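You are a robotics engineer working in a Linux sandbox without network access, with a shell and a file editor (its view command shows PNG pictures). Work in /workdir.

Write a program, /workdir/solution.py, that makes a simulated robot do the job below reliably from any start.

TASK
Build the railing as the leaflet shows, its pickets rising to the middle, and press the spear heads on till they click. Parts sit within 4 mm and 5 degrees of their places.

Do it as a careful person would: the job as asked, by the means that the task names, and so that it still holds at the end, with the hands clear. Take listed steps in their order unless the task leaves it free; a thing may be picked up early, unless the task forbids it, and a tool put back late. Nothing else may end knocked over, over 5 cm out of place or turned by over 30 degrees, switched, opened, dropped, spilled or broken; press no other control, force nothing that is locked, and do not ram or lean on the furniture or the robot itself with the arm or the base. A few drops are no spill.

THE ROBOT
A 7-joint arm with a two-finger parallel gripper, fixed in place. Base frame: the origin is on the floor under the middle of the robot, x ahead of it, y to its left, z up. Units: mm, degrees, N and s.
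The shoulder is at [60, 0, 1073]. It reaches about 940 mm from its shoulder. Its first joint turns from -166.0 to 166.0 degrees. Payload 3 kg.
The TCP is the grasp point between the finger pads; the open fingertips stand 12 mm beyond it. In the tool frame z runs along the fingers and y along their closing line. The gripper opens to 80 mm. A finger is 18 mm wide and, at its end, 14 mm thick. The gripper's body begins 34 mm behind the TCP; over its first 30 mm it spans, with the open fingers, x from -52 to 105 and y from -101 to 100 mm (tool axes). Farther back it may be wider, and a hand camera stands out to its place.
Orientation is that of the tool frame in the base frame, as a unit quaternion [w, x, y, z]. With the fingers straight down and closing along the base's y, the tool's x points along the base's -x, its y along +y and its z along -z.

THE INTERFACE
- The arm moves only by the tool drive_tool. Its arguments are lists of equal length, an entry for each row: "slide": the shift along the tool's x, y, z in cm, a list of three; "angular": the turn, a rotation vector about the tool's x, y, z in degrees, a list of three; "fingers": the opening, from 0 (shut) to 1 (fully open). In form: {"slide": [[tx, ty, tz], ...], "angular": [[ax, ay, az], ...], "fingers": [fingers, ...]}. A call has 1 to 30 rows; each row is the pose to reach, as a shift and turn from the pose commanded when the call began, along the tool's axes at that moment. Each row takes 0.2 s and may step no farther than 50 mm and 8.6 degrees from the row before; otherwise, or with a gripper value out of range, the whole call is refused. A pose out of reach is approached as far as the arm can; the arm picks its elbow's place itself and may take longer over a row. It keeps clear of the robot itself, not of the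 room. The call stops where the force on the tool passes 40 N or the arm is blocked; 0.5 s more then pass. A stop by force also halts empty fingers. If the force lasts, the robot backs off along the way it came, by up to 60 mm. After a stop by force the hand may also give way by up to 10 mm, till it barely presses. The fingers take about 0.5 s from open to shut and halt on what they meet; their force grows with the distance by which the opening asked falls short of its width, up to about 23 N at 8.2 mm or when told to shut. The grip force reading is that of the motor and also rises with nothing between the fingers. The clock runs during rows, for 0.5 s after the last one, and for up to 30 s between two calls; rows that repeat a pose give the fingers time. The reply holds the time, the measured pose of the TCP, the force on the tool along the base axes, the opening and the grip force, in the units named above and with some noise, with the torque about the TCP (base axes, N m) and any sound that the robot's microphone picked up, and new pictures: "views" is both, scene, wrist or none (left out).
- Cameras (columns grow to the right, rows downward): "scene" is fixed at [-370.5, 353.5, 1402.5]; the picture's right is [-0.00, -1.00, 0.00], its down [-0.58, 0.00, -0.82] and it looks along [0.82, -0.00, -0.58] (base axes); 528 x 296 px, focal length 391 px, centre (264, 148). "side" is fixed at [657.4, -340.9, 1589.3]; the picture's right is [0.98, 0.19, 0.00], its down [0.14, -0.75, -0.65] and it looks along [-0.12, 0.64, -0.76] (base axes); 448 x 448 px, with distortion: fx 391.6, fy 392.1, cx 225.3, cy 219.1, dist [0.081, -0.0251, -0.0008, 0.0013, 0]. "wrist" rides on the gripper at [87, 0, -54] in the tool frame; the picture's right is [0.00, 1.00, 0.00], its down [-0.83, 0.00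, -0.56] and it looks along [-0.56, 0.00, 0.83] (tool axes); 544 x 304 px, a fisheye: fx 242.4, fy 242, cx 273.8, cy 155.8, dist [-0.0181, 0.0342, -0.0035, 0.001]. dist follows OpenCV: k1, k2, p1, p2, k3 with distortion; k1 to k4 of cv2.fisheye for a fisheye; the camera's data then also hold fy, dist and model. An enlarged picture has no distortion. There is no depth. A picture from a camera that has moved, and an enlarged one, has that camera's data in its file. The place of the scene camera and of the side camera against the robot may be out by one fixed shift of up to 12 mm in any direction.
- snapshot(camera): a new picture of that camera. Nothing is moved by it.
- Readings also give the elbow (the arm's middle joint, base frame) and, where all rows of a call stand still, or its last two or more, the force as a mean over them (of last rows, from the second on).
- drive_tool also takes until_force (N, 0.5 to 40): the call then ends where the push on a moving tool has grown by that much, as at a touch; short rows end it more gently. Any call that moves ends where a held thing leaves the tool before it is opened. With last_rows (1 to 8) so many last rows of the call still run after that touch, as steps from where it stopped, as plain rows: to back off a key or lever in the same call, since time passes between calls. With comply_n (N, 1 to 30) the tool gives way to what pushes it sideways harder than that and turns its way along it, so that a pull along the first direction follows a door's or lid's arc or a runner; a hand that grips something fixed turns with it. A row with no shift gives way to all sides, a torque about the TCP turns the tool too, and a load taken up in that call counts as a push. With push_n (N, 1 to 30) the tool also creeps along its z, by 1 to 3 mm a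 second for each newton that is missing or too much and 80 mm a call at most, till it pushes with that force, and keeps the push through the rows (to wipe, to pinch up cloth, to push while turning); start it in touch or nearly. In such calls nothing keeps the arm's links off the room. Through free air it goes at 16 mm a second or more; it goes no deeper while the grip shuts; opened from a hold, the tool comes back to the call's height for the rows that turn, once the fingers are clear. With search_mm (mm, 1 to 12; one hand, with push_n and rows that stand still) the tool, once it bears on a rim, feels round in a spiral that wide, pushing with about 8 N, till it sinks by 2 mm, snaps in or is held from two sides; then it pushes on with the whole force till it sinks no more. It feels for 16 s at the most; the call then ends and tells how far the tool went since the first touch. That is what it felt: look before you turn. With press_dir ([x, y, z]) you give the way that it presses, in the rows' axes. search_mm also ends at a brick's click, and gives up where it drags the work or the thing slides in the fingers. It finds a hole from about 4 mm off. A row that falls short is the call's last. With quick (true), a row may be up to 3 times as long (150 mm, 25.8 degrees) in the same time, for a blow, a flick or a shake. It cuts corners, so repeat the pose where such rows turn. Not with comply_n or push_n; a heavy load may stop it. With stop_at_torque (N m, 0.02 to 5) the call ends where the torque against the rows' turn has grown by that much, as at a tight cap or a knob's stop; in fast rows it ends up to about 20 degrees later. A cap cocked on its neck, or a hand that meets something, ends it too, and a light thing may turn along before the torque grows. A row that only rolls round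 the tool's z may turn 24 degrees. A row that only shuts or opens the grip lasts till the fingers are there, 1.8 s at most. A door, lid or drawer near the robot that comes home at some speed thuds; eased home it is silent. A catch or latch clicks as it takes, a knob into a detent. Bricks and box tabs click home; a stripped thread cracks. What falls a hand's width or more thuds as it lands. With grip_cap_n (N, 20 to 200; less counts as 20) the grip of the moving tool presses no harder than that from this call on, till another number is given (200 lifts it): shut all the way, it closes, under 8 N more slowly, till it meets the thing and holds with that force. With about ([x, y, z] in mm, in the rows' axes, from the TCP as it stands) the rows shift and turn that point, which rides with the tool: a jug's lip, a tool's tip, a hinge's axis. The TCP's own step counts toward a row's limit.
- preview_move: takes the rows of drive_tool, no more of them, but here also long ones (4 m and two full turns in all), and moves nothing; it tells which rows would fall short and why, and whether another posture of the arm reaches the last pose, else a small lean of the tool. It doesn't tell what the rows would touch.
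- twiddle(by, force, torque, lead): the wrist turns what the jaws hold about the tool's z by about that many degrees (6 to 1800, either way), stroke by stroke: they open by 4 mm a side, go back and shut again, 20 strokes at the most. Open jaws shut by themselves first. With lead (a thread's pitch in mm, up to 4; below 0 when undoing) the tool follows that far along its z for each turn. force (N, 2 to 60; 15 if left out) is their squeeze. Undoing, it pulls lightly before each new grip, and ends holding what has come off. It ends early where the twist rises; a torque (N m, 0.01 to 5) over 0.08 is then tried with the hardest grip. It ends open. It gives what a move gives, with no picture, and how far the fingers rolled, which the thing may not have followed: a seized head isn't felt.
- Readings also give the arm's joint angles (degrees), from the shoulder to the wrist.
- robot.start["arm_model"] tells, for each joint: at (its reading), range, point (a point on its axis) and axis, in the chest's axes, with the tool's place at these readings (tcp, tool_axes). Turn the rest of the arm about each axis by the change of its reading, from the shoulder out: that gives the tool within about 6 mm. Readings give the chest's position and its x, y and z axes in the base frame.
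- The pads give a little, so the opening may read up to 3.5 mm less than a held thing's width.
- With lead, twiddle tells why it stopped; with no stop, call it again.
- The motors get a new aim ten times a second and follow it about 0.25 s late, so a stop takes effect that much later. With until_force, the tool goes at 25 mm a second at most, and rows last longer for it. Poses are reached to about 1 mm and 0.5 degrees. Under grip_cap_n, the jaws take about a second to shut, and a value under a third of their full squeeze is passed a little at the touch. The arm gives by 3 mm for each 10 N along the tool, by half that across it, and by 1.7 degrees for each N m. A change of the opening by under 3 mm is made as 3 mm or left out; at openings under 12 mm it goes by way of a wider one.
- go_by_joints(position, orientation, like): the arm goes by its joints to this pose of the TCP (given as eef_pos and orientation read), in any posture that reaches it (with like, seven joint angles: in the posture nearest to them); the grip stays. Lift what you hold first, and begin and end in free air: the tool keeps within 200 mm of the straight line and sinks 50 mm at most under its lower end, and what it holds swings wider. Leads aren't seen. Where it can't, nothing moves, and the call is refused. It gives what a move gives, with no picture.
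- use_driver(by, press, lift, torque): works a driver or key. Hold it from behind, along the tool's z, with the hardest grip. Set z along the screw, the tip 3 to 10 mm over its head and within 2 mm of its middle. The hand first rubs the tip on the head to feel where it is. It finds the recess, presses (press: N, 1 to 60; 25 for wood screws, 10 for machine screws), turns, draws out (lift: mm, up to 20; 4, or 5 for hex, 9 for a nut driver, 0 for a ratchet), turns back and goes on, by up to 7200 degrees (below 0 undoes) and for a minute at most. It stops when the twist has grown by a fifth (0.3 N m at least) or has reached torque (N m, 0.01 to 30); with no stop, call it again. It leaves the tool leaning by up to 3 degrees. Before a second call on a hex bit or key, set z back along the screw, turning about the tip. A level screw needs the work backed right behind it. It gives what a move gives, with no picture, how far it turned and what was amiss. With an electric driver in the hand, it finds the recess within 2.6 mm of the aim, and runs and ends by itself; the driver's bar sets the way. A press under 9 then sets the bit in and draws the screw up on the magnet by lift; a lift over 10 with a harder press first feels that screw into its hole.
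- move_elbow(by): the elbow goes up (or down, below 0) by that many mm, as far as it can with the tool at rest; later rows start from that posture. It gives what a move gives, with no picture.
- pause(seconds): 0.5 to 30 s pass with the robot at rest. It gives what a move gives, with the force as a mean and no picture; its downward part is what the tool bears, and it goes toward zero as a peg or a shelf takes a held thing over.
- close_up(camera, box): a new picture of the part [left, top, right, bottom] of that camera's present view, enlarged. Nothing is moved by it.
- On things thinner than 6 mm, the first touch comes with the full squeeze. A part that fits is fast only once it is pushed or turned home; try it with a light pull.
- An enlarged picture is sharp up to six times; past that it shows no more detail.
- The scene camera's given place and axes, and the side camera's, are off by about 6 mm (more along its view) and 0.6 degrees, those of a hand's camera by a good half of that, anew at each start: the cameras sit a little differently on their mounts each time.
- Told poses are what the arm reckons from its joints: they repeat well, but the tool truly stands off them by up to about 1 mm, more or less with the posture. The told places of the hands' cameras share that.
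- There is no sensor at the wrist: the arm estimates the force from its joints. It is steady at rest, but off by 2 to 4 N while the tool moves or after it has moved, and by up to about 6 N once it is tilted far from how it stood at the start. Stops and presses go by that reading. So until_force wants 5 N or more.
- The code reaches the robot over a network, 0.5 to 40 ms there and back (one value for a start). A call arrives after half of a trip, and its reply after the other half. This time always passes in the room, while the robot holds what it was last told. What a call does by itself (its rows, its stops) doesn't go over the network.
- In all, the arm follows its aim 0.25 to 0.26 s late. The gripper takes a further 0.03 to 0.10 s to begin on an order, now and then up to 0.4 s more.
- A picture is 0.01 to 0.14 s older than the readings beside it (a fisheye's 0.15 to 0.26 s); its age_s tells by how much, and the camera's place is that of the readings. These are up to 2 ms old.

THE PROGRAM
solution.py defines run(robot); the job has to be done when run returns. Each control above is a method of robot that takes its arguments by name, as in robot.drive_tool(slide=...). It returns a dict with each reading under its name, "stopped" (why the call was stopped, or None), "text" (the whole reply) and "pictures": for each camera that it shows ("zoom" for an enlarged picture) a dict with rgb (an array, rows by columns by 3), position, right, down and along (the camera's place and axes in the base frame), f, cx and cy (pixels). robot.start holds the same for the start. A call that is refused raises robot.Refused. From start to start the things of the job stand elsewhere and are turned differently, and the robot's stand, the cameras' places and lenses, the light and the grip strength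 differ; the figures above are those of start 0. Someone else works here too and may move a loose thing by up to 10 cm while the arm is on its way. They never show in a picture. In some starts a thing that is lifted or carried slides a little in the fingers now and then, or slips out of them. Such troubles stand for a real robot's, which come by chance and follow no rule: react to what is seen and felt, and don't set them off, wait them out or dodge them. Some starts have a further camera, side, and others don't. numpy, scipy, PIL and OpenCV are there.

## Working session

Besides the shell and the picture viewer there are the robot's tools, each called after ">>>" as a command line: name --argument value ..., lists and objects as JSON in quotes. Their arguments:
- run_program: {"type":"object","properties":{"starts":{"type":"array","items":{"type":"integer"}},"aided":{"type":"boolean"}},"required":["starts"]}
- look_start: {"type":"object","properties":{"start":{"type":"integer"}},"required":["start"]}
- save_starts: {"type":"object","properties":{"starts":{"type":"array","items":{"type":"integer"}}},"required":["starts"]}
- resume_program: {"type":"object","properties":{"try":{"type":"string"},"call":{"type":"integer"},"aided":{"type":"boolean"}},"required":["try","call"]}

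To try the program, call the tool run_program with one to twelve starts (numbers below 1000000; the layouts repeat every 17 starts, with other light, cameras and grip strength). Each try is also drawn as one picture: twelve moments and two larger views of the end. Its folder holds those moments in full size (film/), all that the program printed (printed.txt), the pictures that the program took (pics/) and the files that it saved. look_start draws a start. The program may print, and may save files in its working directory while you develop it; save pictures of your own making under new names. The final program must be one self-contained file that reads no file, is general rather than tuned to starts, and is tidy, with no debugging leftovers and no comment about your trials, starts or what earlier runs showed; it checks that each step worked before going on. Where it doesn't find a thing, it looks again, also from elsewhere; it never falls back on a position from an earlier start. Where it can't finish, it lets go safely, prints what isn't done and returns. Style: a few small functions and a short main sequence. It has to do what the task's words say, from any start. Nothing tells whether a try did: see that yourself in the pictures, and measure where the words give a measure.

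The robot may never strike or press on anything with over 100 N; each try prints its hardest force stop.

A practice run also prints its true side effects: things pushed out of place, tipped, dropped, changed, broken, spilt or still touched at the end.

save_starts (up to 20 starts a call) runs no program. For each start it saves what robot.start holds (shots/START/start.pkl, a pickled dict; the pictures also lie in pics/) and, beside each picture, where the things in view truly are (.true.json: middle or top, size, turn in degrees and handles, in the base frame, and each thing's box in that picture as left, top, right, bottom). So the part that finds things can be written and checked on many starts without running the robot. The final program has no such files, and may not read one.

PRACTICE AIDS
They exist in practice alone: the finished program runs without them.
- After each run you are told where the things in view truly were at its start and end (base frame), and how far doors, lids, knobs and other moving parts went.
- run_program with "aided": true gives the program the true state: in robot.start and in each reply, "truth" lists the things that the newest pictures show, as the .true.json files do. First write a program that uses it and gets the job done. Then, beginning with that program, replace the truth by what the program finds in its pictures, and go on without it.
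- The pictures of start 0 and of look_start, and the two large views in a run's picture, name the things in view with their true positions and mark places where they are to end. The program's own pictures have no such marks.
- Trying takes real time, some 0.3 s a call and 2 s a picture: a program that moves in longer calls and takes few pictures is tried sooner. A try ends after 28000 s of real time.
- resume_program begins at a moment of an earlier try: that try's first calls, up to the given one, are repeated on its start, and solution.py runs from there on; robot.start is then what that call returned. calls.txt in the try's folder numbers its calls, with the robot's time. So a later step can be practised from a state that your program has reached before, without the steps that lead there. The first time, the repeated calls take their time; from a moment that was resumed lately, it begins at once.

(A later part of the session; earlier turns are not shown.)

```bash
cd /workdir && sed -n 900,1290p solution.py
```

```text
        true_lens, T, support = lens_by_rail(views, lens, T)
        if support > 0.6:
            for view in views:
                view.eye = view.tool @ true_lens
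            table.centre[2] = T[2, 3]
            return true_lens, table, Thing(BASE, T)
    return None


# ---------------------------------------------------------------- kinematics

class Chain:
    """The arm's kinematics, for many postures at once."""

    def __init__(self, start):
        model = start["arm_model"]
        chest = pose(np.array(start["chest axes"]).T, start["chest position"])
        self.at = np.array(model["at"])
        self.low, self.high = np.array(model["range"]).T
        self.low[[1, 3]] = -40, 32        # neither leant back nor stretched out
        self.points = carry(chest, model["point"])
        self.axes = np.array(model["axis"]) @ chest[:3, :3].T
        self.axes /= length(self.axes)[:, None]
        self.twists = np.zeros((7, 4, 4))
        self.twists[:, :3, :3] = np.cross(np.eye(3), self.axes[:, None])
        self.twists[:, :3, 3] = np.cross(self.points, self.axes)
        self.tool = chest @ pose(Rotation.from_matrix(np.array(model["tool_axes"]).T).as_matrix(), model["tcp"])
        self.shoulder = self.points[0]
        elbow, wrist, forearm, side = self.points[3], self.points[4], self.axes[4], self.axes[5]
        balls = ([(3, elbow + s * self.axes[3], 62) for s in (-45, 45)]
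                 + [(4, wrist - back * forearm + out * side, radius) for back, out, radius in
                    ((300, 0, 62), (220, 0, 62), (175, 45, 52), (120, 80, 38), (65, 90, 42), (0, 65, 65))]
                 + [(5, wrist, 60)] + [(5, carry(self.tool, (0, 0, z)), 58) for z in (-237, -197)]
                 + [(6, carry(self.tool, (0, 0, -140)), 50), (6, carry(self.tool, (0, -60, -125)), 32)])
        self.ball_links, self.ball_centres, self.ball_radii = map(np.array, zip(*balls))

    def links(self, q):
        """How each link has moved from the model's posture."""
        angles = np.radians(q - self.at)[..., None, None]
        turns = np.eye(4) + np.sin(angles) * self.twists + (1 - np.cos(angles)) * (self.twists @ self.twists)
        return np.stack(list(itertools.accumulate(turns.swapaxes(0, 1), np.matmul)), 1)

    def tools(self, q):
        return self.links(q)[:, -1] @ self.tool

    def balls(self, q):
        """The centres of balls that fill the arm from its elbow to its hand."""
        links = self.links(q)[:, self.ball_links]
        return np.einsum("njab,jb->nja", links[..., :3, :3], self.ball_centres) + links[..., :3, 3]

    def strain(self, q):
        """The awkwardness of postures (joints near their ends, elbow aside), and its gradient."""
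        low, high = np.exp((self.low - q) / 12), np.exp((q - self.high) / 12)
        aside = q * np.array([0, 0, 1, 0, 0.1, 0, 0]) / 90 ** 2 * 0.3
        return (low + high + aside * q).sum(-1), (high - low) / 12 + 2 * aside

    def solve(self, goals, q, rounds=45, ease=1500.0):
        """Postures that reach the goal poses, found from the postures q, and which of them do."""
        q = np.array(q, float)
        for k in range(rounds):
            links = self.links(q)
            tool = links[:, -1] @ self.tool
            axes = np.einsum("njab,jb->nja", links[..., :3, :3], self.axes)
            points = np.einsum("njab,jb->nja", links[..., :3, :3], self.points) + links[..., :3, 3]
            J = np.radians(np.concatenate([np.cross(axes, tool[:, None, :3, 3] - points), 200 * axes], 2))
            turn = Rotation.from_matrix(goals[:, :3, :3] @ tool[:, :3, :3].transpose(0, 2, 1)).as_rotvec()
            miss = np.c_[goals[:, :3, 3] - tool[:, :3, 3], 200 * turn]
            drift = -self.strain(q)[1] * ease * (k < rounds - 8)
            drift /= np.maximum(1, abs(drift).max(1, keepdims=True) / 4)
            damping = (0.002 + 0.003 * length(miss))[:, None, None] * np.eye(6)
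            wanted = miss - np.einsum("nja,nj->na", J, drift)
            step = drift + (J @ np.linalg.solve(J.transpose(0, 2, 1) @ J + damping, wanted[..., None]))[..., 0]
            q = np.clip(q + step / np.maximum(1, abs(step).max(1, keepdims=True) / 20), self.low + 1, self.high - 1)
        return q, length(miss) < 0.5

    def seeds(self, goals):
        """For each goal, postures to search from: the wrist straight, or turned to either side."""
        bearing = heading((goals[:, :3, 3] - self.shoulder).T)
        found = []
        for swing, elbow, twist in ((0, 0, 0), (-20, 25, 100), (20, -25, -100)):
            q = np.tile([0.0, 20, elbow, 110, twist, 50, 0], (len(goals), 1))
            q[:, 0] = bearing + swing
            off = self.tools(q)[:, :3, :3].transpose(0, 2, 1) @ goals[:, :3, :3]
            roll = np.degrees(np.arctan2(off[:, 1, 0] - off[:, 0, 1], off[:, 0, 0] + off[:, 1, 1]))
            middle = (self.low[6] + self.high[6]) / 2
            q[:, 6] = np.clip(middle + wrap(roll - middle), self.low[6] + 10, self.high[6] - 10)
            found.append(q)
        return np.stack(found, 1)


# ---------------------------------------------------------------- planning

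class Room:
    """The space that the table, some things on it and the wall behind it leave to the arm."""

    def __init__(self, chain, table, things):
        self.chain, self.table, self.top = chain, table, table.centre[2]
        clouds = [(carry(T, shape.skin), 13 * (shape is LEAFLET.shape)) for shape, T in things]
        sides = [table.T @ turn @ shift(table.half[k % 2] + 50) for k, turn in enumerate(QUARTERS)]
        back = max(sides, key=lambda side: side[:3, 0] @ (table.centre - chain.shoulder))
        clouds += [(carry(back, np.mgrid[:1, -700:700:30, :700:30].reshape(3, -1).T), 15)]
        self.points = np.vstack([points for points, _ in clouds])
        self.berths = np.concatenate([np.full(len(points), berth) for points, berth in clouds])
        self.tree, self.cells = KDTree(self.points), {}

    def lift(self, tool, opening, margin=0.0, held=None):
        """How far the hand, and what it holds (shape, pose in the tool), must be raised to be free from there up."""
        bodies = [(fingers(opening), tool, 1.3), (PALM, tool, 3.0), (FITTINGS, tool, 3.0)]
        cell = tuple(np.round(tool[:2, 3] / 50) * 50)
        if cell not in self.cells:
            around = length(self.points[:, :2] - cell) < 270
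            self.cells[cell] = np.float32([*self.points[around].T, self.berths[around]])
        lift = 0.0
        for shape, T, least in bodies + ([(held[0], tool @ held[1], 0.0)] if held else []):
            corners, keep = carry(T, shape.corners), least + margin
            (x0, y0, z0), (x1, y1, _) = (corners.min(0) - keep).tolist(), (corners.max(0) + keep).tolist()
            x, y, z, berth = self.cells[cell]
            below = (x + berth > x0) & (x - berth < x1) & (y + berth > y0) & (y - berth < y1)
            near = self.cells[cell][:, below & (z + berth > z0)]
            lift = max(lift, self.top - z0)
            if near.size:
                lift = max(lift, shape.lift_over(carry(inverse(T), near[:3].T), T[2, :3], near[3] + keep))
        return lift

    def arm_gap(self, q):
        """How far the arm keeps off everything, its own stand included, in each posture."""
        centres = self.chain.balls(q)
        distance, nearest = self.tree.query(centres, distance_upper_bound=200)
        distance = np.minimum(distance - np.r_[self.berths, 0][nearest], centres[..., 2] - self.top)
        stand = length(centres[:, -5:, :2] - self.chain.shoulder[:2]).min(1) - 230
        return np.minimum((distance - self.chain.ball_radii).min(1), stand)

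    def passable(self, a, b, opening, held):
        q = np.linspace(a, b, 2 + int(abs(b - a) @ (1, 1, 0.7, 0.7, 0.3, 0.4, 0.15) / 1.5))
        return self.arm_gap(q).min() > 2 and not any(self.lift(T, opening, 12, held) for T in self.chain.tools(q))

    def raised(self, q):
        """Postures that hold the tool higher and higher, drawn in where it would be out of reach."""
        tool = self.chain.tools(q[None])[0]
        inward = (self.chain.shoulder - tool[:3, 3])[:2]
        postures = [q]
        for up in (60, 130, 210, 300, 400):
            goals = np.array([shift(*inward / length(inward) * pull * up, up) @ tool for pull in (0, 0.2, 0.4, 0.7)])
            for ease in (0, 1500):
                found, reached = self.chain.solve(goals, [q] * 4, rounds=25, ease=ease)
                if reached.any():
                    postures.append(found[reached.argmax()])
                    break
        return postures

    def route(self, start, end, opening, held):
        """The postures of the lowest free way from start to end, or None."""
        columns = self.raised(start), self.raised(end)

        @cache
        def climb(side, i):
            """The postures that lead up a column to its i-th, in as few hops as are free, or None."""
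            q = columns[side][i]
            for k, foot in enumerate(columns[side][:i]):
                if climb(side, k) is not None and self.passable(foot + (q - foot) / 4, q, opening, held):
                    return climb(side, k) + [q]
            return None if i else []

        for i, j in sorted(np.ndindex(*map(len, columns)), key=sum):
            if None not in (climb(0, i), climb(1, j)) and self.passable(columns[0][i], columns[1][j], opening, held):
                return climb(0, i) + climb(1, j)[::-1] + [end]
        return None


class Place:
    """Where a thing is taken or left: on the table, or on the bottom rail and then in its axes.

    The thing comes down to it from rise above, and may be let go slack above it.
    """

    def __init__(self, kind, T, rise=0.0, slack=2.0, base=None):
        self.kind, self.own, self.rise, self.slack, self.base = kind, T, rise, slack, base

    @property
    def T(self):
        return self.base.T @ self.own if self.base else self.own


# The hand comes down to place.T @ hold from top above it, where the arm has the posture q
Lane = namedtuple("Lane", "cost place grip hold top q")


def lanes(room, place, grips):
    """For each of the grips that can be used at a place, the best way to come down there."""
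    chain, kind, drafts, goals = room.chain, place.kind, [], []
    for grip in grips:
        for hold in kind.turns @ grip.hold:
            tool = place.T @ hold
            low = room.lift(tool, grip.opening) if tool[2, 2] < 0.2 else np.inf
            if low <= place.slack:
                tight = sum(room.lift(shift(z=low) @ tool, grip.opening, margin) > 2 * margin for margin in (3, 8))
                top = max(place.rise + 45, 65, room.lift(tool, 80, 16, (kind.shape, inverse(hold))))
                drop = (low / 20) ** 2 if kind is RING else low / 60        # no picket guides a ring down
                cost = grip.cost + drop + tight / 3 + 3 * abs(tool[2, 1])
                drafts.append(Lane(cost, place, grip, hold, top, None))
                goals += [[shift(z=up) @ tool for up in np.linspace(low, top, 3)]] * 3
    if not drafts:
        return {}
    goals = np.array(goals)
    q, works = chain.solve(goals[:, 0], chain.seeds(goals[::3, 0]).reshape(-1, 7))
    costs = np.where(works, 0.0, np.inf)
    for stop in range(3):
        live = np.isfinite(costs)
        if live.any():
            q[live], works = chain.solve(goals[live, stop], q[live], rounds=12, ease=0)
            gap = room.arm_gap(q[live])
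            costs[live] += np.where(works & (gap > 8), chain.strain(q[live])[0] / 3 + 3 / np.maximum(gap, 8), np.inf)
    return cheapest(drafts[i // 3]._replace(cost=drafts[i // 3].cost + costs[i], q=q[i])
                    for i in np.flatnonzero(np.isfinite(costs)))


def cheapest(found):
    """Of some lanes, the cheapest for each grip."""
    return {lane.grip: lane for lane in sorted(found, key=lambda lane: -lane.cost)}


def halts(room, kind):
    """Places on the table, in easy reach and far from everything, where a thing can be left to be gripped anew."""
    grid = carry(room.table.T, np.mgrid[-800:800:25, -800:800:25, :1].reshape(3, -1).T)
    grid = grid[room.table.inset(grid) > 50] * (1, 1, 0) + (0, 0, room.top)
    effort = abs(length((grid - room.chain.shoulder)[:, :2]) - 560) / 3
    clutter, places = KDTree(thinned(room.points[:, :2], 8)), []
    for rest in kind.halts:
        T = pose(room.table.T[:3, :3]) @ shift(*-carry(rest, kind.shape.middle)[:2]) @ rest
        covered = grid[:, None] + thinned(carry(T, kind.shape.skin) * (1, 1, 0), 25)
        space = np.minimum(clutter.query(covered[..., :2])[0], room.table.inset(covered)).min(1)
        merit = np.where(space > 25, np.minimum(space, 110) - effort, -np.inf)
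        for _ in range(2):
            if merit.max() > -np.inf:
                places.append(Place(kind, shift(*grid[merit.argmax()]) @ T))
                merit[length(grid - grid[merit.argmax()]) < 200] = -np.inf
    return places


def by_way_of_halts(room, kind, grips, onward):
    """Adds to the lanes onward (one for each grip) those to halts from which they can be reached."""
    stops = [lanes(room, place, grips) for place in halts(room, kind)]
    onward = dict(onward)
    for stop in stops + stops:
        rest = min((lane.cost + onward[grip].cost for grip, lane in stop.items() if grip in onward), default=np.inf)
        for grip, lane in stop.items():
            if lane.cost + rest + 2 < (onward[grip].cost if grip in onward else np.inf):
                onward[grip] = lane._replace(cost=lane.cost + rest + 2)
    return onward


def viewpoints(room, points, things):
    """Up to three postures, the best first, from which the camera shows most of the points, each from another side."""
    chain, middle = room.chain, (points.min(0) + points.max(0)) / 2
    focus = carry(LENS @ spin("x", 8), (0, 0, 190 + 0.7 * length(np.ptp(points, axis=0))))
    tools = [hand_pose(middle, bearing, tilt) @ shift(*-focus)
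             for bearing in range(0, 360, 20) for tilt in (-15, 10, 25)]
    tools = np.array([tool for tool in tools if room.lift(tool, 80, 20) == 0]).reshape(-1, 4, 4)
    q, works = chain.solve(tools, chain.seeds(tools)[:, 0])
    eyes = (tools @ LENS)[:, :3, 3]
    sides = (eyes - middle) / length(eyes - middle)[:, None]
    shown = np.array([unhidden(eye, points, things).sum() for eye in eyes])
    shown = shown / shown.max(initial=1)
    merit = np.where(works & (room.arm_gap(q) > 20), shown - abs(sides[:, 2] - 0.65) - chain.strain(q)[0] / 3, -np.inf)
    found = []
    while len(found) < 3 and merit.max(initial=-np.inf) > -np.inf:
        found.append(q[merit.argmax()])
        merit[sides @ sides[merit.argmax()] > 0.8] = -np.inf
    return found


def design(base):
    """The leaflet's steps after the bottom rail, each as the places of its parts."""
    row = [(kind, x, SEAT + kind.shape.high[2]) for kind, x in zip((SHORT, MEDIUM, LONG, MEDIUM, SHORT), HOLES)]
    highest = SEAT + LONG.shape.high[2]
    channel = BEAM + 50        # its underside, on the collars
    ring = channel + 4.7 + 25.5
    flat = ring + 25.5 + 2.5
    return [[Place(kind, shift(x, 0, SEAT), BEAM - SEAT, 12, base) for kind, x, _ in row],
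            [Place(COLLAR, shift(x, 0, BEAM + 25), top - BEAM, top - BEAM - 18, base) for _, x, top in row[::2]],
            [Place(CHANNEL, shift(z=channel), highest - channel, 100, base)],
            [Place(RING, shift(x + PITCH / 2, 0, ring) @ spin("x", 90), max(top, next_top) - ring + 12, 58, base)
             for (_, x, top), (_, _, next_top) in zip(row, row[1:])],
            [Place(FLAT, shift(z=flat), highest - flat + 2.5, 45, base)],
            [Place(SPEAR, shift(x, 0, top - 19), 19, 0, base) for _, x, top in row]]


# ---------------------------------------------------------------- moving and looking

class Arm:
    """The robot, driven by tool poses. T is the pose commanded; the wrist camera's place corrects the readings."""

    def __init__(self, robot):
        self.robot, self.reply, self.chain = robot, robot.start, Chain(robot.start)
        self.lens, self.table_tint, self.bias, self.sounds = LENS, None, np.zeros(3), ""
        self.T, self.opening = self.measured, self.gap

    @property
    def measured(self):
        w, x, y, z = self.reply["orientation"]
        return pose(Rotation.from_quat([x, y, z, w]).as_matrix(), self.reply["eef_pos"] + self.bias)

    @property
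    def q(self):
        return np.array(self.reply["joint angles"])

    @property
    def gap(self):
        return self.reply["finger_gap"]

    def ended(self, reply, T):
        """Takes in the reply to a move towards T, and tells whether the tool got there."""
        self.reply, self.sounds = reply, self.sounds + str(reply.get("heard", ""))
        arrived = not reply["stopped"] and "out of reach" not in reply["text"]
        self.T = T if arrived else self.measured
        return arrived

    def move(self, *poses, opening=None, step=30.0, rests=0, **options):
        """Drives the tool straight through the poses, step mm a row; tells whether it got there."""
        self.opening, path = self.opening if opening is None else opening, []
        for A, B in zip((self.T, *poses), poses):
            way = apart(A, B)
            count = int(max(length(way[:3]) / step, length(way[3:]) / 7)) + 1
            path += [A @ nudge(way * (k + 1) / count) for k in range(count)]
        path += [(self.T, *poses)[-1]] * rests
        for first in range(0, len(path), 30):
            part = path[first:first + 30]
            rows = np.array([apart(self.T, T) for T in part])
            reply = self.robot.drive_tool(slide=(rows[:, :3] / 10).tolist(), angular=rows[:, 3:].tolist(),
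                                          fingers=[min(1.0, self.opening / 80)] * len(rows), views="none", **options)
            if not self.ended(reply, part[-1]):
                return False
        return True

    def fingers(self, opening):
        if opening != self.opening:
            self.move(opening=opening, rests=3)

    def swing(self, q, tries=2):
        """Goes to the posture q by the joints, in hops that bow little, or else in rows; tells whether it got there."""
        way = np.linspace(self.q, q, 9)
        tools = self.chain.tools(way)
        bow = tools[:, :3, 3] - np.linspace(*tools[[0, -1], :3, 3], 9)
        if length(bow).max() > 90 or bow[:, 2].min() < -25:
            return self.swing(way[4]) and self.swing(q)
        x, y, z, w = Rotation.from_matrix(tools[-1, :3, :3]).as_quat()
        try:
            return self.ended(self.robot.go_by_joints(position=(tools[-1, :3, 3] - self.bias).tolist(),
                                                      orientation=[w, x, y, z], like=q.tolist()), tools[-1])
        except self.robot.Refused:
            if not tries:
                return self.move(*tools[1:], step=15)
            return self.move(*tools[1:5], step=15) and self.swing(q, tries - 1)

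    def look(self, points=None):
        """A view at rest, enlarged so far as still shows the points."""
        self.reply, camera = self.robot.pause(seconds=0.5), self.robot.start["pictures"]["wrist"]
        centre, height = np.array([camera["cx"], camera["cy"]]), camera["rgb"].shape[0]
        low, side = np.array([centre[0] - 0.41 * height, 0]), 0.82 * height
        if points is not None:
            rays = carry(inverse(self.T @ self.lens), points)
            aside = length(rays[:, :2])[:, None] + 1e-6
            pixels = rays[:, :2] / aside * np.arctan2(aside, rays[:, 2:]) * camera["f"]
            pixels = np.clip(pixels, -height / 2, height / 2) + centre
            side = np.clip(np.ptp(pixels, axis=0).max() + 10, 0.35 * height, height)
            low = (pixels.min(0) + pixels.max(0) - side) / 2
            low[1] = np.clip(low[1], 0, height - side)
        picture = self.robot.close_up(camera="wrist", box=[int(v) for v in (*low, *(low + side))])["pictures"]["zoom"]
        view = View(picture, self.gap, self.lens, self.table_tint)
        self.T, self.bias = view.tool, view.tool[:3, 3] - self.reply["eef_pos"]
        return view


def work_point(arm):
    """A point near the middle of the work: where the scene camera looks, at about a table's height."""
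    camera = arm.robot.start["pictures"]["scene"]
    eye, along = np.array(camera["position"]), np.array(camera["along"])
    return eye + along * (arm.chain.shoulder[2] - 330 - eye[2]) / along[2]


def lookouts(arm, turn=0.0):
    """Postures high over the table from which the camera covers it: a near row and a far row."""
    shoulder = arm.chain.shoulder
    ahead = heading(work_point(arm) - shoulder) + turn
    rows = [(420, a, 0, 0) for a in (-36, -18, 0, 18, 36)] + [(640, a, 38, 180) for a in (28, 9, -9, -28)]
    goals = np.array([hand_pose(carry(shift(*shoulder) @ spin("z", ahead + a), (r, 0, 150)), ahead + a, tilt, roll)
                      for r, a, tilt, roll in rows])
    return arm.chain.solve(goals, arm.chain.seeds(goals)[:, 0])[0]


# ---------------------------------------------------------------- the arm among the things
```

```bash
cd /workdir && sed -n 1290,1768p solution.py
```

```text
# ---------------------------------------------------------------- the arm among the things

class Trouble(Exception):
    """A step did not work out."""


class Work:
    """The arm at its table, what is known of the things there, and the one that it holds."""

    def __init__(self, robot):
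        self.arm, self.table, self.base, self.things = Arm(robot), None, None, []
        self.held, self.hold, self.width = None, None, 0.0        # hold is the tool's pose in the held thing's axes
        self.origin = None        # the lane by which it was taken

    def others(self, thing=None):
        return [other for other in self.things if other not in (thing, self.held)]

    def loose(self, kind):
        return [thing for thing in self.things if thing.kind is kind and not thing.place]

    def built(self):
        return [thing for thing in self.things if thing.place]

    def room(self, things=None):
        return Room(self.arm.chain, self.table, self.others() if things is None else things)

    def forget(self, thing):
        self.things.remove(thing)
        if thing is self.held:
            self.held = None
        elif not thing.place:
            self.table.failed.append(thing)

    def lose(self, thing, how):
        self.forget(thing)
        raise Trouble(f"a {thing.kind.name} {how}")

    def check_grip(self):
        if self.held and self.arm.gap < self.width / 2:
            self.lose(self.held, "slipped out of the fingers")

    def go(self, q):
        """Takes the arm to a posture: straight up till it is clear, then by a free way."""
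        arm, room, opening = self.arm, self.room(), round(self.arm.gap)
        held = (self.held.kind.shape, inverse(self.hold)) if self.held else None
        up = room.lift(arm.T, opening, 13, held)
        if up > 0:
            arm.move(shift(z=up + 1) @ arm.T, step=12, until_force=15)
        way = room.route(arm.q, q, opening, held)
        if way is None:
            raise Trouble("there is no free way for the arm")
        for posture in way:
            arrived = arm.swing(posture)
            self.check_grip()
            if not arrived:
                raise Trouble("the arm was stopped on its way")

    def views_of(self, things, from_here=True):
        """Yields views of some things: from where the arm stands, then from other sides."""
        corners = np.vstack([thing.corners for thing in things])
        if from_here:
            yield self.arm.look(surround(corners, 14))
        points = np.vstack([carry(T, shape.points[::1 + len(shape.points) // 60]) for shape, T in things])
        for q in viewpoints(self.room(), points, self.others()):
            self.go(q)
            yield self.arm.look(surround(corners, 25))

    def base_in(self, views):
        """The pose of the bottom rail as the views show it, or None."""
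        base, others = self.base, [thing for thing in self.things if thing is not self.base]
        T, support = fit(views, BASE, base.T, base.T, (1.5, 1.5, 0.5, 0.03, 0.03, 0.4), others)
        return T if support > SEEN else None

    def move_base(self, T):
        """Notes a new pose of the bottom rail, and so of all that is built on it."""
        self.base.T, self.table.centre[2] = T, T[2, 3]
        for thing in self.built():
            thing.T = thing.place.T


def surround(points, margin):
    """The points, and more that lie so far from them."""
    return np.vstack([points + margin * way for way in (*np.eye(3), *-np.eye(3))])


# ---------------------------------------------------------------- looking over the table

def get_bearings(work):
    """Looks the table over, sets the camera right by the finger pads and the bottom rail, and takes stock."""
    arm = work.arm
    arm.move(shift(z=arm.chain.shoulder[2] + 150 - arm.T[2, 3]) @ arm.T, opening=80)
    for turn in (0, 9, -9):
        views, pad_views = [arm.look() for q in lookouts(arm, turn) if arm.swing(q)], []
        for opening in (30, 80):
            arm.fingers(opening)
            pad_views.append(arm.look(carry(arm.T, box(-25, 25, -opening / 2 - 25, opening / 2 + 25, -15, 20))))
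        found = first_sight(views, pad_views, work_point(arm))
        if found:
            arm.lens, work.table, work.base = found
            arm.table_tint, work.things = work.table.tint, [work.base]
            take_stock(views, work.table, work.things, fallen=False)
            return
    raise Trouble("the bottom rail was not found")


def survey(work, turn, places):
    """Looks the table over again: forgets what is not where it was, and finds what is missing, also in the places."""
    views, base = [], work.base
    work.go(work.arm.q)
    work.arm.fingers(80)
    for q in lookouts(work.arm, turn):
        work.go(q)
        views.append(work.arm.look())
    for thing in [thing for thing in work.others(base) if not thing.place]:
        if measure(views, thing.kind, thing.T, work.others(thing), 2)[1] < least_support(thing.kind):
            work.things.remove(thing)
    if work.base_in(views) is None:
        loose = [thing for thing in work.others(base) if not thing.place]
        for found in find(views, work.table, BASE, loose, 1, fallen=False):
            work.move_base(min(found.T @ BASE.turns, key=lambda T: length(apart(base.T, T)[3:])))
    for thing in [Thing(place.kind, place.T, place) for place in places]:
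        if missing(thing.kind, work.things) and sits(work, thing, views, base.T):
            work.things.append(thing)
            if amiss(work, [thing], False):
                work.things.remove(thing)
    take_stock(views, work.table, work.things, fallen=True)


def examine(work, thing):
    """Measures a fallen thing in close views from several sides, and forgets it if they do not show it."""
    kind, others, views = thing.kind, work.others(thing), list(work.views_of([thing], from_here=False))
    thing.doubtful = False
    if not views:
        return
    below = np.array([*thing.middle[:2], work.table.centre[2]])
    fits = refits(views, kind, thing.T, others)
    fits += askew(views, work.table, kind, others, 1, below, kind.shape.radius + 80)
    thing.T, support = max(fits, key=lambda entry: entry[1])
    if support < (SEEN if kind is CHANNEL else SEEN + 0.12):
        work.forget(thing)
    elif kind in PICKETS:
        ends = thing.T, thing.T @ shift(z=kind.shape.high[2]) @ FLIPPED
        thing.T = max(ends, key=lambda T: tip_shown(views, kind, T, others))


def locate(work, thing):
    """Measures a resting thing closely; tells whether it lay as it was thought to."""
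    kind, was = thing.kind, thing.T
    either_way = kind is SPEAR and was[2, 2] < 0.5
    sliding = either_way or kind in (CHANNEL, FLAT)
    for count, view in enumerate(work.views_of([thing])):
        fits = [measure([view], kind, T, work.others(thing), 8, sliding) for T in both_ways(kind, was)[:1 + either_way]]
        T, support = max(fits, key=lambda entry: entry[1])
        if support > SEEN:
            thing.T = min(T @ kind.turns, key=lambda T: length(apart(was, T)[3:]))
            return count == 0 and alike(was, thing.T)
    work.lose(thing, "is not where it was")


def alike(A, B, within=4):
    off = apart(A, B)
    return length(off[:3]) < within and length(off[3:]) < within


def sits(work, thing, views, base):
    """Whether the views show a part in its place on the bottom rail, which they show at base."""
    kind, goal, others = thing.kind, base @ thing.place.own, work.others(thing)
    T, support = fit(views, kind, goal, level(goal, kind), (2, 2, 2, 2, 2, 2), others, 2.5)
    share = colour_share(views, kind, T, others, [other for other in others if other.kind.colour == kind.colour])
    middle, off = carry(goal, kind.shape.middle), carry(T - goal, kind.shape.middle)
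    sights = np.array([view.eye[:3, 3] for view in views]) - middle
    across = (length(np.cross(sights, off)) / length(sights)).max()
    return support > (0.3 if kind is RING else SEEN) and share > 0.45 and across < 3.5 and length(off) < 7


def amiss(work, things, from_here):
    """Those of some parts of the railing that no view shows in their places."""
    for view in work.views_of(things, from_here):
        base = work.base_in([view])
        things = [thing for thing in things if not sits(work, thing, [view], work.base.T if base is None else base)]
        if not things:
            break
    return things


# ---------------------------------------------------------------- taking and leaving things

def close_on(work, thing, lane):
    """Comes down the lane on a thing and shuts the fingers on it; returns the pose from which it came."""
    arm, grip = work.arm, lane.grip
    tool = thing.T @ lane.hold
    tool = shift(z=work.room(work.others(thing)).lift(tool, grip.opening)) @ tool
    above = shift(z=arm.T[2, 3] - tool[2, 3]) @ tool
    arm.move(above, opening=grip.opening, rests=2)
    reached = arm.move(tool, until_force=8, step=10) or length(apart(arm.T, tool)[:3]) < 2.5
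    if reached:
        arm.fingers(0)
    if not (reached and max(grip.width - 4.5, grip.width / 2) < arm.gap < grip.width + 2.5):
        arm.fingers(grip.opening)
        arm.move(above, step=15)
        grip.cost += 0.5
        work.lose(thing, "was missed by the fingers")
    return above


def turn_free(work, thing):
    """Turns a lying part that no grip suits, by shutting the fingers on it at a slant; tells whether it could."""
    kind, room = thing.kind, work.room(work.others(thing))

    def turned(tool):
        slant = wrap(heading(tool[:3, 1]) - heading(level(thing.T, kind)[:3, 1]), 180)
        return shift(*tool[:3, 3]) @ spin("z", slant) @ shift(*-tool[:3, 3]) @ thing.T

    for _ in range(3):
        picks = [lane for lane in lanes(room, Place(kind, thing.T), SLANTING.get(kind, ())).values()
                 if not clash(kind, turned(thing.T @ lane.hold), work.others(thing), 0)]
        if not picks:
            return False
        lane = min(picks, key=lambda lane: lane.cost)
        work.go(lane.q)
        if locate(work, thing):
            break
    above = close_on(work, thing, lane)
    thing.T = turned(work.arm.T)
    work.arm.fingers(lane.grip.width + 11)
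    work.arm.move(above, step=15)
    work.arm.fingers(80)
    return True


def take(work, thing, lane):
    """Grips a thing and lifts it up the lane."""
    arm, grip, above = work.arm, lane.grip, close_on(work, thing, lane)
    work.held, work.hold, work.width = thing, inverse(thing.T) @ arm.T, grip.width
    work.origin = lane._replace(place=Place(thing.kind, thing.T), hold=work.hold)
    arm.move(shift(z=lane.place.rise + 10) @ arm.T, step=8)
    arm.move(above, step=15)
    work.check_grip()


def aim(work, place):
    """Looks at the held thing over its place: measures how it is held, and where the bottom rail is."""
    arm, thing = work.arm, work.held
    thing.T = arm.T @ inverse(work.hold)
    mouth = carry(place.T, thing.kind.shape.corners) + (0, 0, place.rise)
    view = arm.look(surround(np.vstack([thing.corners, mouth, mouth - (0, 0, 30)]), 25))
    work.check_grip()
    for turns in ((4, 0.1, 0.2) if thing.kind is RING else (0.2, 6, 0.2), (0.2, 45, 0.2)):
        span = np.array([8, 0.3, 8, *turns])
        T, support = search([view], thing.kind, arm.T @ inverse(work.hold), arm.T, span, work.others())
        if support > SEEN + 0.12:
            break
    if support < SEEN:
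        raise Trouble(f"a {thing.kind.name} has shifted in the fingers")
    thing.T, work.hold = T, inverse(T) @ arm.T
    base = work.base_in([view]) if place.base else None
    if base is not None:
        work.move_base(work.base.T @ nudge(apart(work.base.T, base) / 2))
    elif place.base and place.kind in PICKETS and view.holds(view.pixels(place.T, (0, 0, place.rise)), 60):
        raise Trouble("the bottom rail is not where it was")


def centre_on_groove(work, place):
    """Moves a ring that hangs just over the channel rail to the middle of its groove, and lets the hand settle."""
    arm, channel = work.arm, next(thing for thing in work.built() if thing.kind is CHANNEL)
    view = arm.look(surround(carry(place.T, RING.shape.corners), 12))
    work.held.T = arm.T @ inverse(work.hold)
    groove = shifted_by_rims(view, channel.T, [thing for thing in work.things if thing is not channel])
    for _ in range(4):
        aside = apart(groove, arm.measured @ inverse(work.hold))[1]
        if abs(aside) > 0.4:
            arm.move(shift(*-aside * groove[:3, 1]) @ arm.T, rests=9)


def lower(work, place, aside):
    """Lowers the held thing into its place as far as there is room for the hand; tells whether it went."""
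    arm, tool = work.arm, place.T @ work.hold
    low = work.room().lift(tool, round(work.width) + 11)
    entered = max(low, place.rise - 8)
    arm.move(shift(*aside, place.rise + 6) @ tool, rests=1)
    free = arm.move(shift(*aside, entered) @ tool, step=2, until_force=8)
    if place.kind is SPEAR and place.base:
        arm.sounds = ""
        if free:
            arm.move(shift(z=-8) @ tool, step=2, until_force=22)
        return "snap" in arm.sounds
    if free and entered > low:
        arm.move(shift(z=low) @ tool, step=10, until_force=8)
    if place.kind is RING and place.base:
        centre_on_groove(work, place)
    return not place.base or arm.T[2, 3] - tool[2, 3] < max(low + 3, place.slack)


def let_go(work, lane):
    """Opens the fingers and draws the hand up the lane."""
    arm, thing = work.arm, work.held
    arm.fingers(round(work.width) + 11)
    work.held, thing.T, thing.place = None, lane.place.T, lane.place if lane.place.base else None
    arm.move(shift(z=max(lane.top, arm.T[2, 3] - (thing.T @ work.hold)[2, 3])) @ thing.T @ work.hold, step=20)
    arm.fingers(80)


def leave(work, lane):
    """Brings the held thing by the lane to its place, and lets go of it there."""
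    arm, place = work.arm, lane.place
    for _ in range(3):
        work.go(lane.q)
        aim(work, place)
        if alike(work.hold, lane.hold):
            break
        lane = next(iter(lanes(work.room(), place, [Grip(work.hold, work.width)]).values()), None)
        if lane is None:
            raise Trouble(f"a {place.kind.name} is held so that it cannot be put in its place")
        work.hold = lane.hold
    for aside in [(0, 0)] * 2 + [carry(spin("z", 60 * k), (2.5, 0, 0))[:2] for k in (0, 3, 1, 4, 2, 5)]:
        arm.move(shift(z=place.rise + 12) @ place.T @ work.hold, step=15)
        aim(work, place)
        if not alike(work.hold, lane.hold, 15):
            raise Trouble(f"a {place.kind.name} has turned in the fingers")
        went = lower(work, place, aside)
        work.check_grip()
        if went:
            return let_go(work, lane)
    raise Trouble(f"a {place.kind.name} does not go into its place")


def put_back(work):
    """Lays the held thing down where it was taken from, however it now sits in the fingers."""
    arm, lane = work.arm, work.origin
    work.go(lane.q)
    work.hold, tool = lane.hold, lane.place.T @ lane.hold
    arm.move(shift(z=lane.top) @ tool)
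    arm.move(tool, step=6, until_force=8)
    let_go(work, lane)
    lane.grip.cost += 0.5


def transfer(work, thing, onward):
    """Takes a thing with one of the grips that have a lane onward, and leaves it where that lane ends."""
    for _ in range(3):
        picks = ways_to(work, thing, onward)
        if not picks:
            raise Trouble(f"a {thing.kind.name} cannot be gripped where it is")
        lane = min(picks.values(), key=lambda lane: lane.cost + onward[lane.grip].cost)
        work.go(lane.q)
        if locate(work, thing):
            break
    take(work, thing, lane)
    work.hold = onward[lane.grip].hold @ inverse(lane.hold) @ work.hold
    leave(work, onward[lane.grip])


def ways_to(work, thing, grips, others=None):
    """The lanes by which a resting thing can be taken with these grips."""
    place = Place(thing.kind, thing.T, 30 if thing.kind in PICKETS else 10)
    return lanes(work.room(work.others(thing) if others is None else others), place, grips)


# ---------------------------------------------------------------- building

def choose(work, places):
    """A loose part and the lanes that lead it to one of the places, far ones first, if need be by way of a halt."""
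    for place in sorted(places, key=lambda place: -length((place.T[:3, 3] - work.arm.chain.shoulder)[:2])):
        grips, parts = GRIPS[place.kind], work.loose(place.kind)
        onward = lanes(work.room(), place, BY_FACES if place.kind is RING else grips) if parts else {}
        for detour in (False, True) if onward else ():
            onward = by_way_of_halts(work.room(), place.kind, grips, onward) if detour else onward
            costs = [(lane.cost + onward[grip].cost, thing) for thing in parts
                     for grip, lane in ways_to(work, thing, onward).items()]
            if costs:
                return min(costs, key=lambda entry: entry[0])[1], onward
    return None, None


def free_one(work, places):
    """Turns one of the parts for these places so that it can be gripped, or else has them all sought anew."""
    parts = [thing for kind in dict.fromkeys(place.kind for place in places) for thing in work.loose(kind)]
    if not any(turn_free(work, thing) for thing in parts):
        for thing in parts:
            work.forget(thing)
        raise Trouble(f"no {places[0].kind.name} is in sight and within reach")


def shut_in(work, steps):
    """The loose parts that are in the railing's way, or could not be gripped once it has grown as far as their step."""
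    found, built = [], []
    railing = [Thing(place.kind, place.T) for places in steps for place in open_places(work, places)]
    for places in steps:
        built += [Thing(place.kind, place.T) for place in open_places(work, places)]
        for thing in [thing for kind in dict.fromkeys(place.kind for place in places) for thing in work.loose(kind)]:
            skin = carry(thing.T, thing.kind.shape.skin)
            others = [other for other in work.others(thing) if other.place or other.kind not in PICKETS]
            if (any(shape.gap(carry(inverse(T), skin)).min() < 8 for shape, T in railing)
                    or thing.kind not in PICKETS and not ways_to(work, thing, GRIPS[thing.kind], others + built)):
                found.append(thing)
    return found


def bring_forward(work, thing, steps):
    """Moves a part to where the finished railing leaves it in reach; tells whether that could be done now."""
    grips = list(ways_to(work, thing, GRIPS[thing.kind]))
    room = work.room(work.others(thing) + [Thing(place.kind, place.T) for places in steps for place in places])
    found = [lane for halt in (halts(room, thing.kind) if grips else ()) for lane in lanes(room, halt, grips).values()]
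    if found:
        transfer(work, thing, cheapest(found))
    return bool(found)


def open_places(work, places):
    return [place for place in places if not any(thing.place is place for thing in work.things)]


def advance(work, places):
    """Brings one more part towards its place, and checks it there; after the last of a step, checks them all."""
    thing, onward = choose(work, open_places(work, places))
    if thing is None:
        return free_one(work, open_places(work, places))
    transfer(work, thing, onward)
    wrong = amiss(work, [thing], thing.kind is not RING) if thing.place else []
    if not wrong and not open_places(work, places):
        wrong = amiss(work, [thing for thing in work.things if thing.place in places], False)
    if wrong:
        work.lose(wrong[0], "does not sit in its place")


def recover(work, turn, places):
    """Frees the hand, and finds out how everything lies."""
    if work.held:
        put_back(work)
    survey(work, turn, places)
    for thing in [thing for thing in work.things if thing.doubtful]:
        examine(work, thing)


def build(work, steps):
    """Carries out the steps in their order, and goes on after a trouble as long as there are not too many."""
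    early, troubles, unsure = shut_in(work, steps), 0, False
    for _ in range(90):
        places = next((places for places in steps if open_places(work, places)), None)
        if places is None:
            return
        try:
            if unsure:
                recover(work, 9 * (troubles % 3 - 1), open_places(work, places))
                early, unsure = shut_in(work, steps), False
            else:
                early = [thing for thing in early
                         if thing in work.loose(thing.kind) and not bring_forward(work, thing, steps)]
                advance(work, places)
        except Trouble as trouble:
            troubles, unsure = troubles + 1, True
            if troubles > 15:
                raise
    raise Trouble("the work is not getting on")


def stand_clear(work):
    """Puts back what is still held, and takes the hand well away."""
    try:
        if work.held:
            put_back(work)
        work.go(lookouts(work.arm)[2])
    except (Trouble, work.arm.robot.Refused) as trouble:
        print(f"The hand could not be taken away: {trouble}.")


def run(robot):
    work, steps = Work(robot), []
    try:
        get_bearings(work)
        steps = design(work.base)
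        build(work, steps)
        for thing in amiss(work, work.built(), False):
            print(f"Not confirmed: a {thing.kind.name} was not seen in its place at the end.")
    except (Trouble, robot.Refused) as trouble:
        left = [place.kind.name for places in steps for place in open_places(work, places)]
        print(f"Stopped because {trouble}. Not done: {', '.join(left) or 'the railing'}.")
    if work.table:
        stand_clear(work)
```

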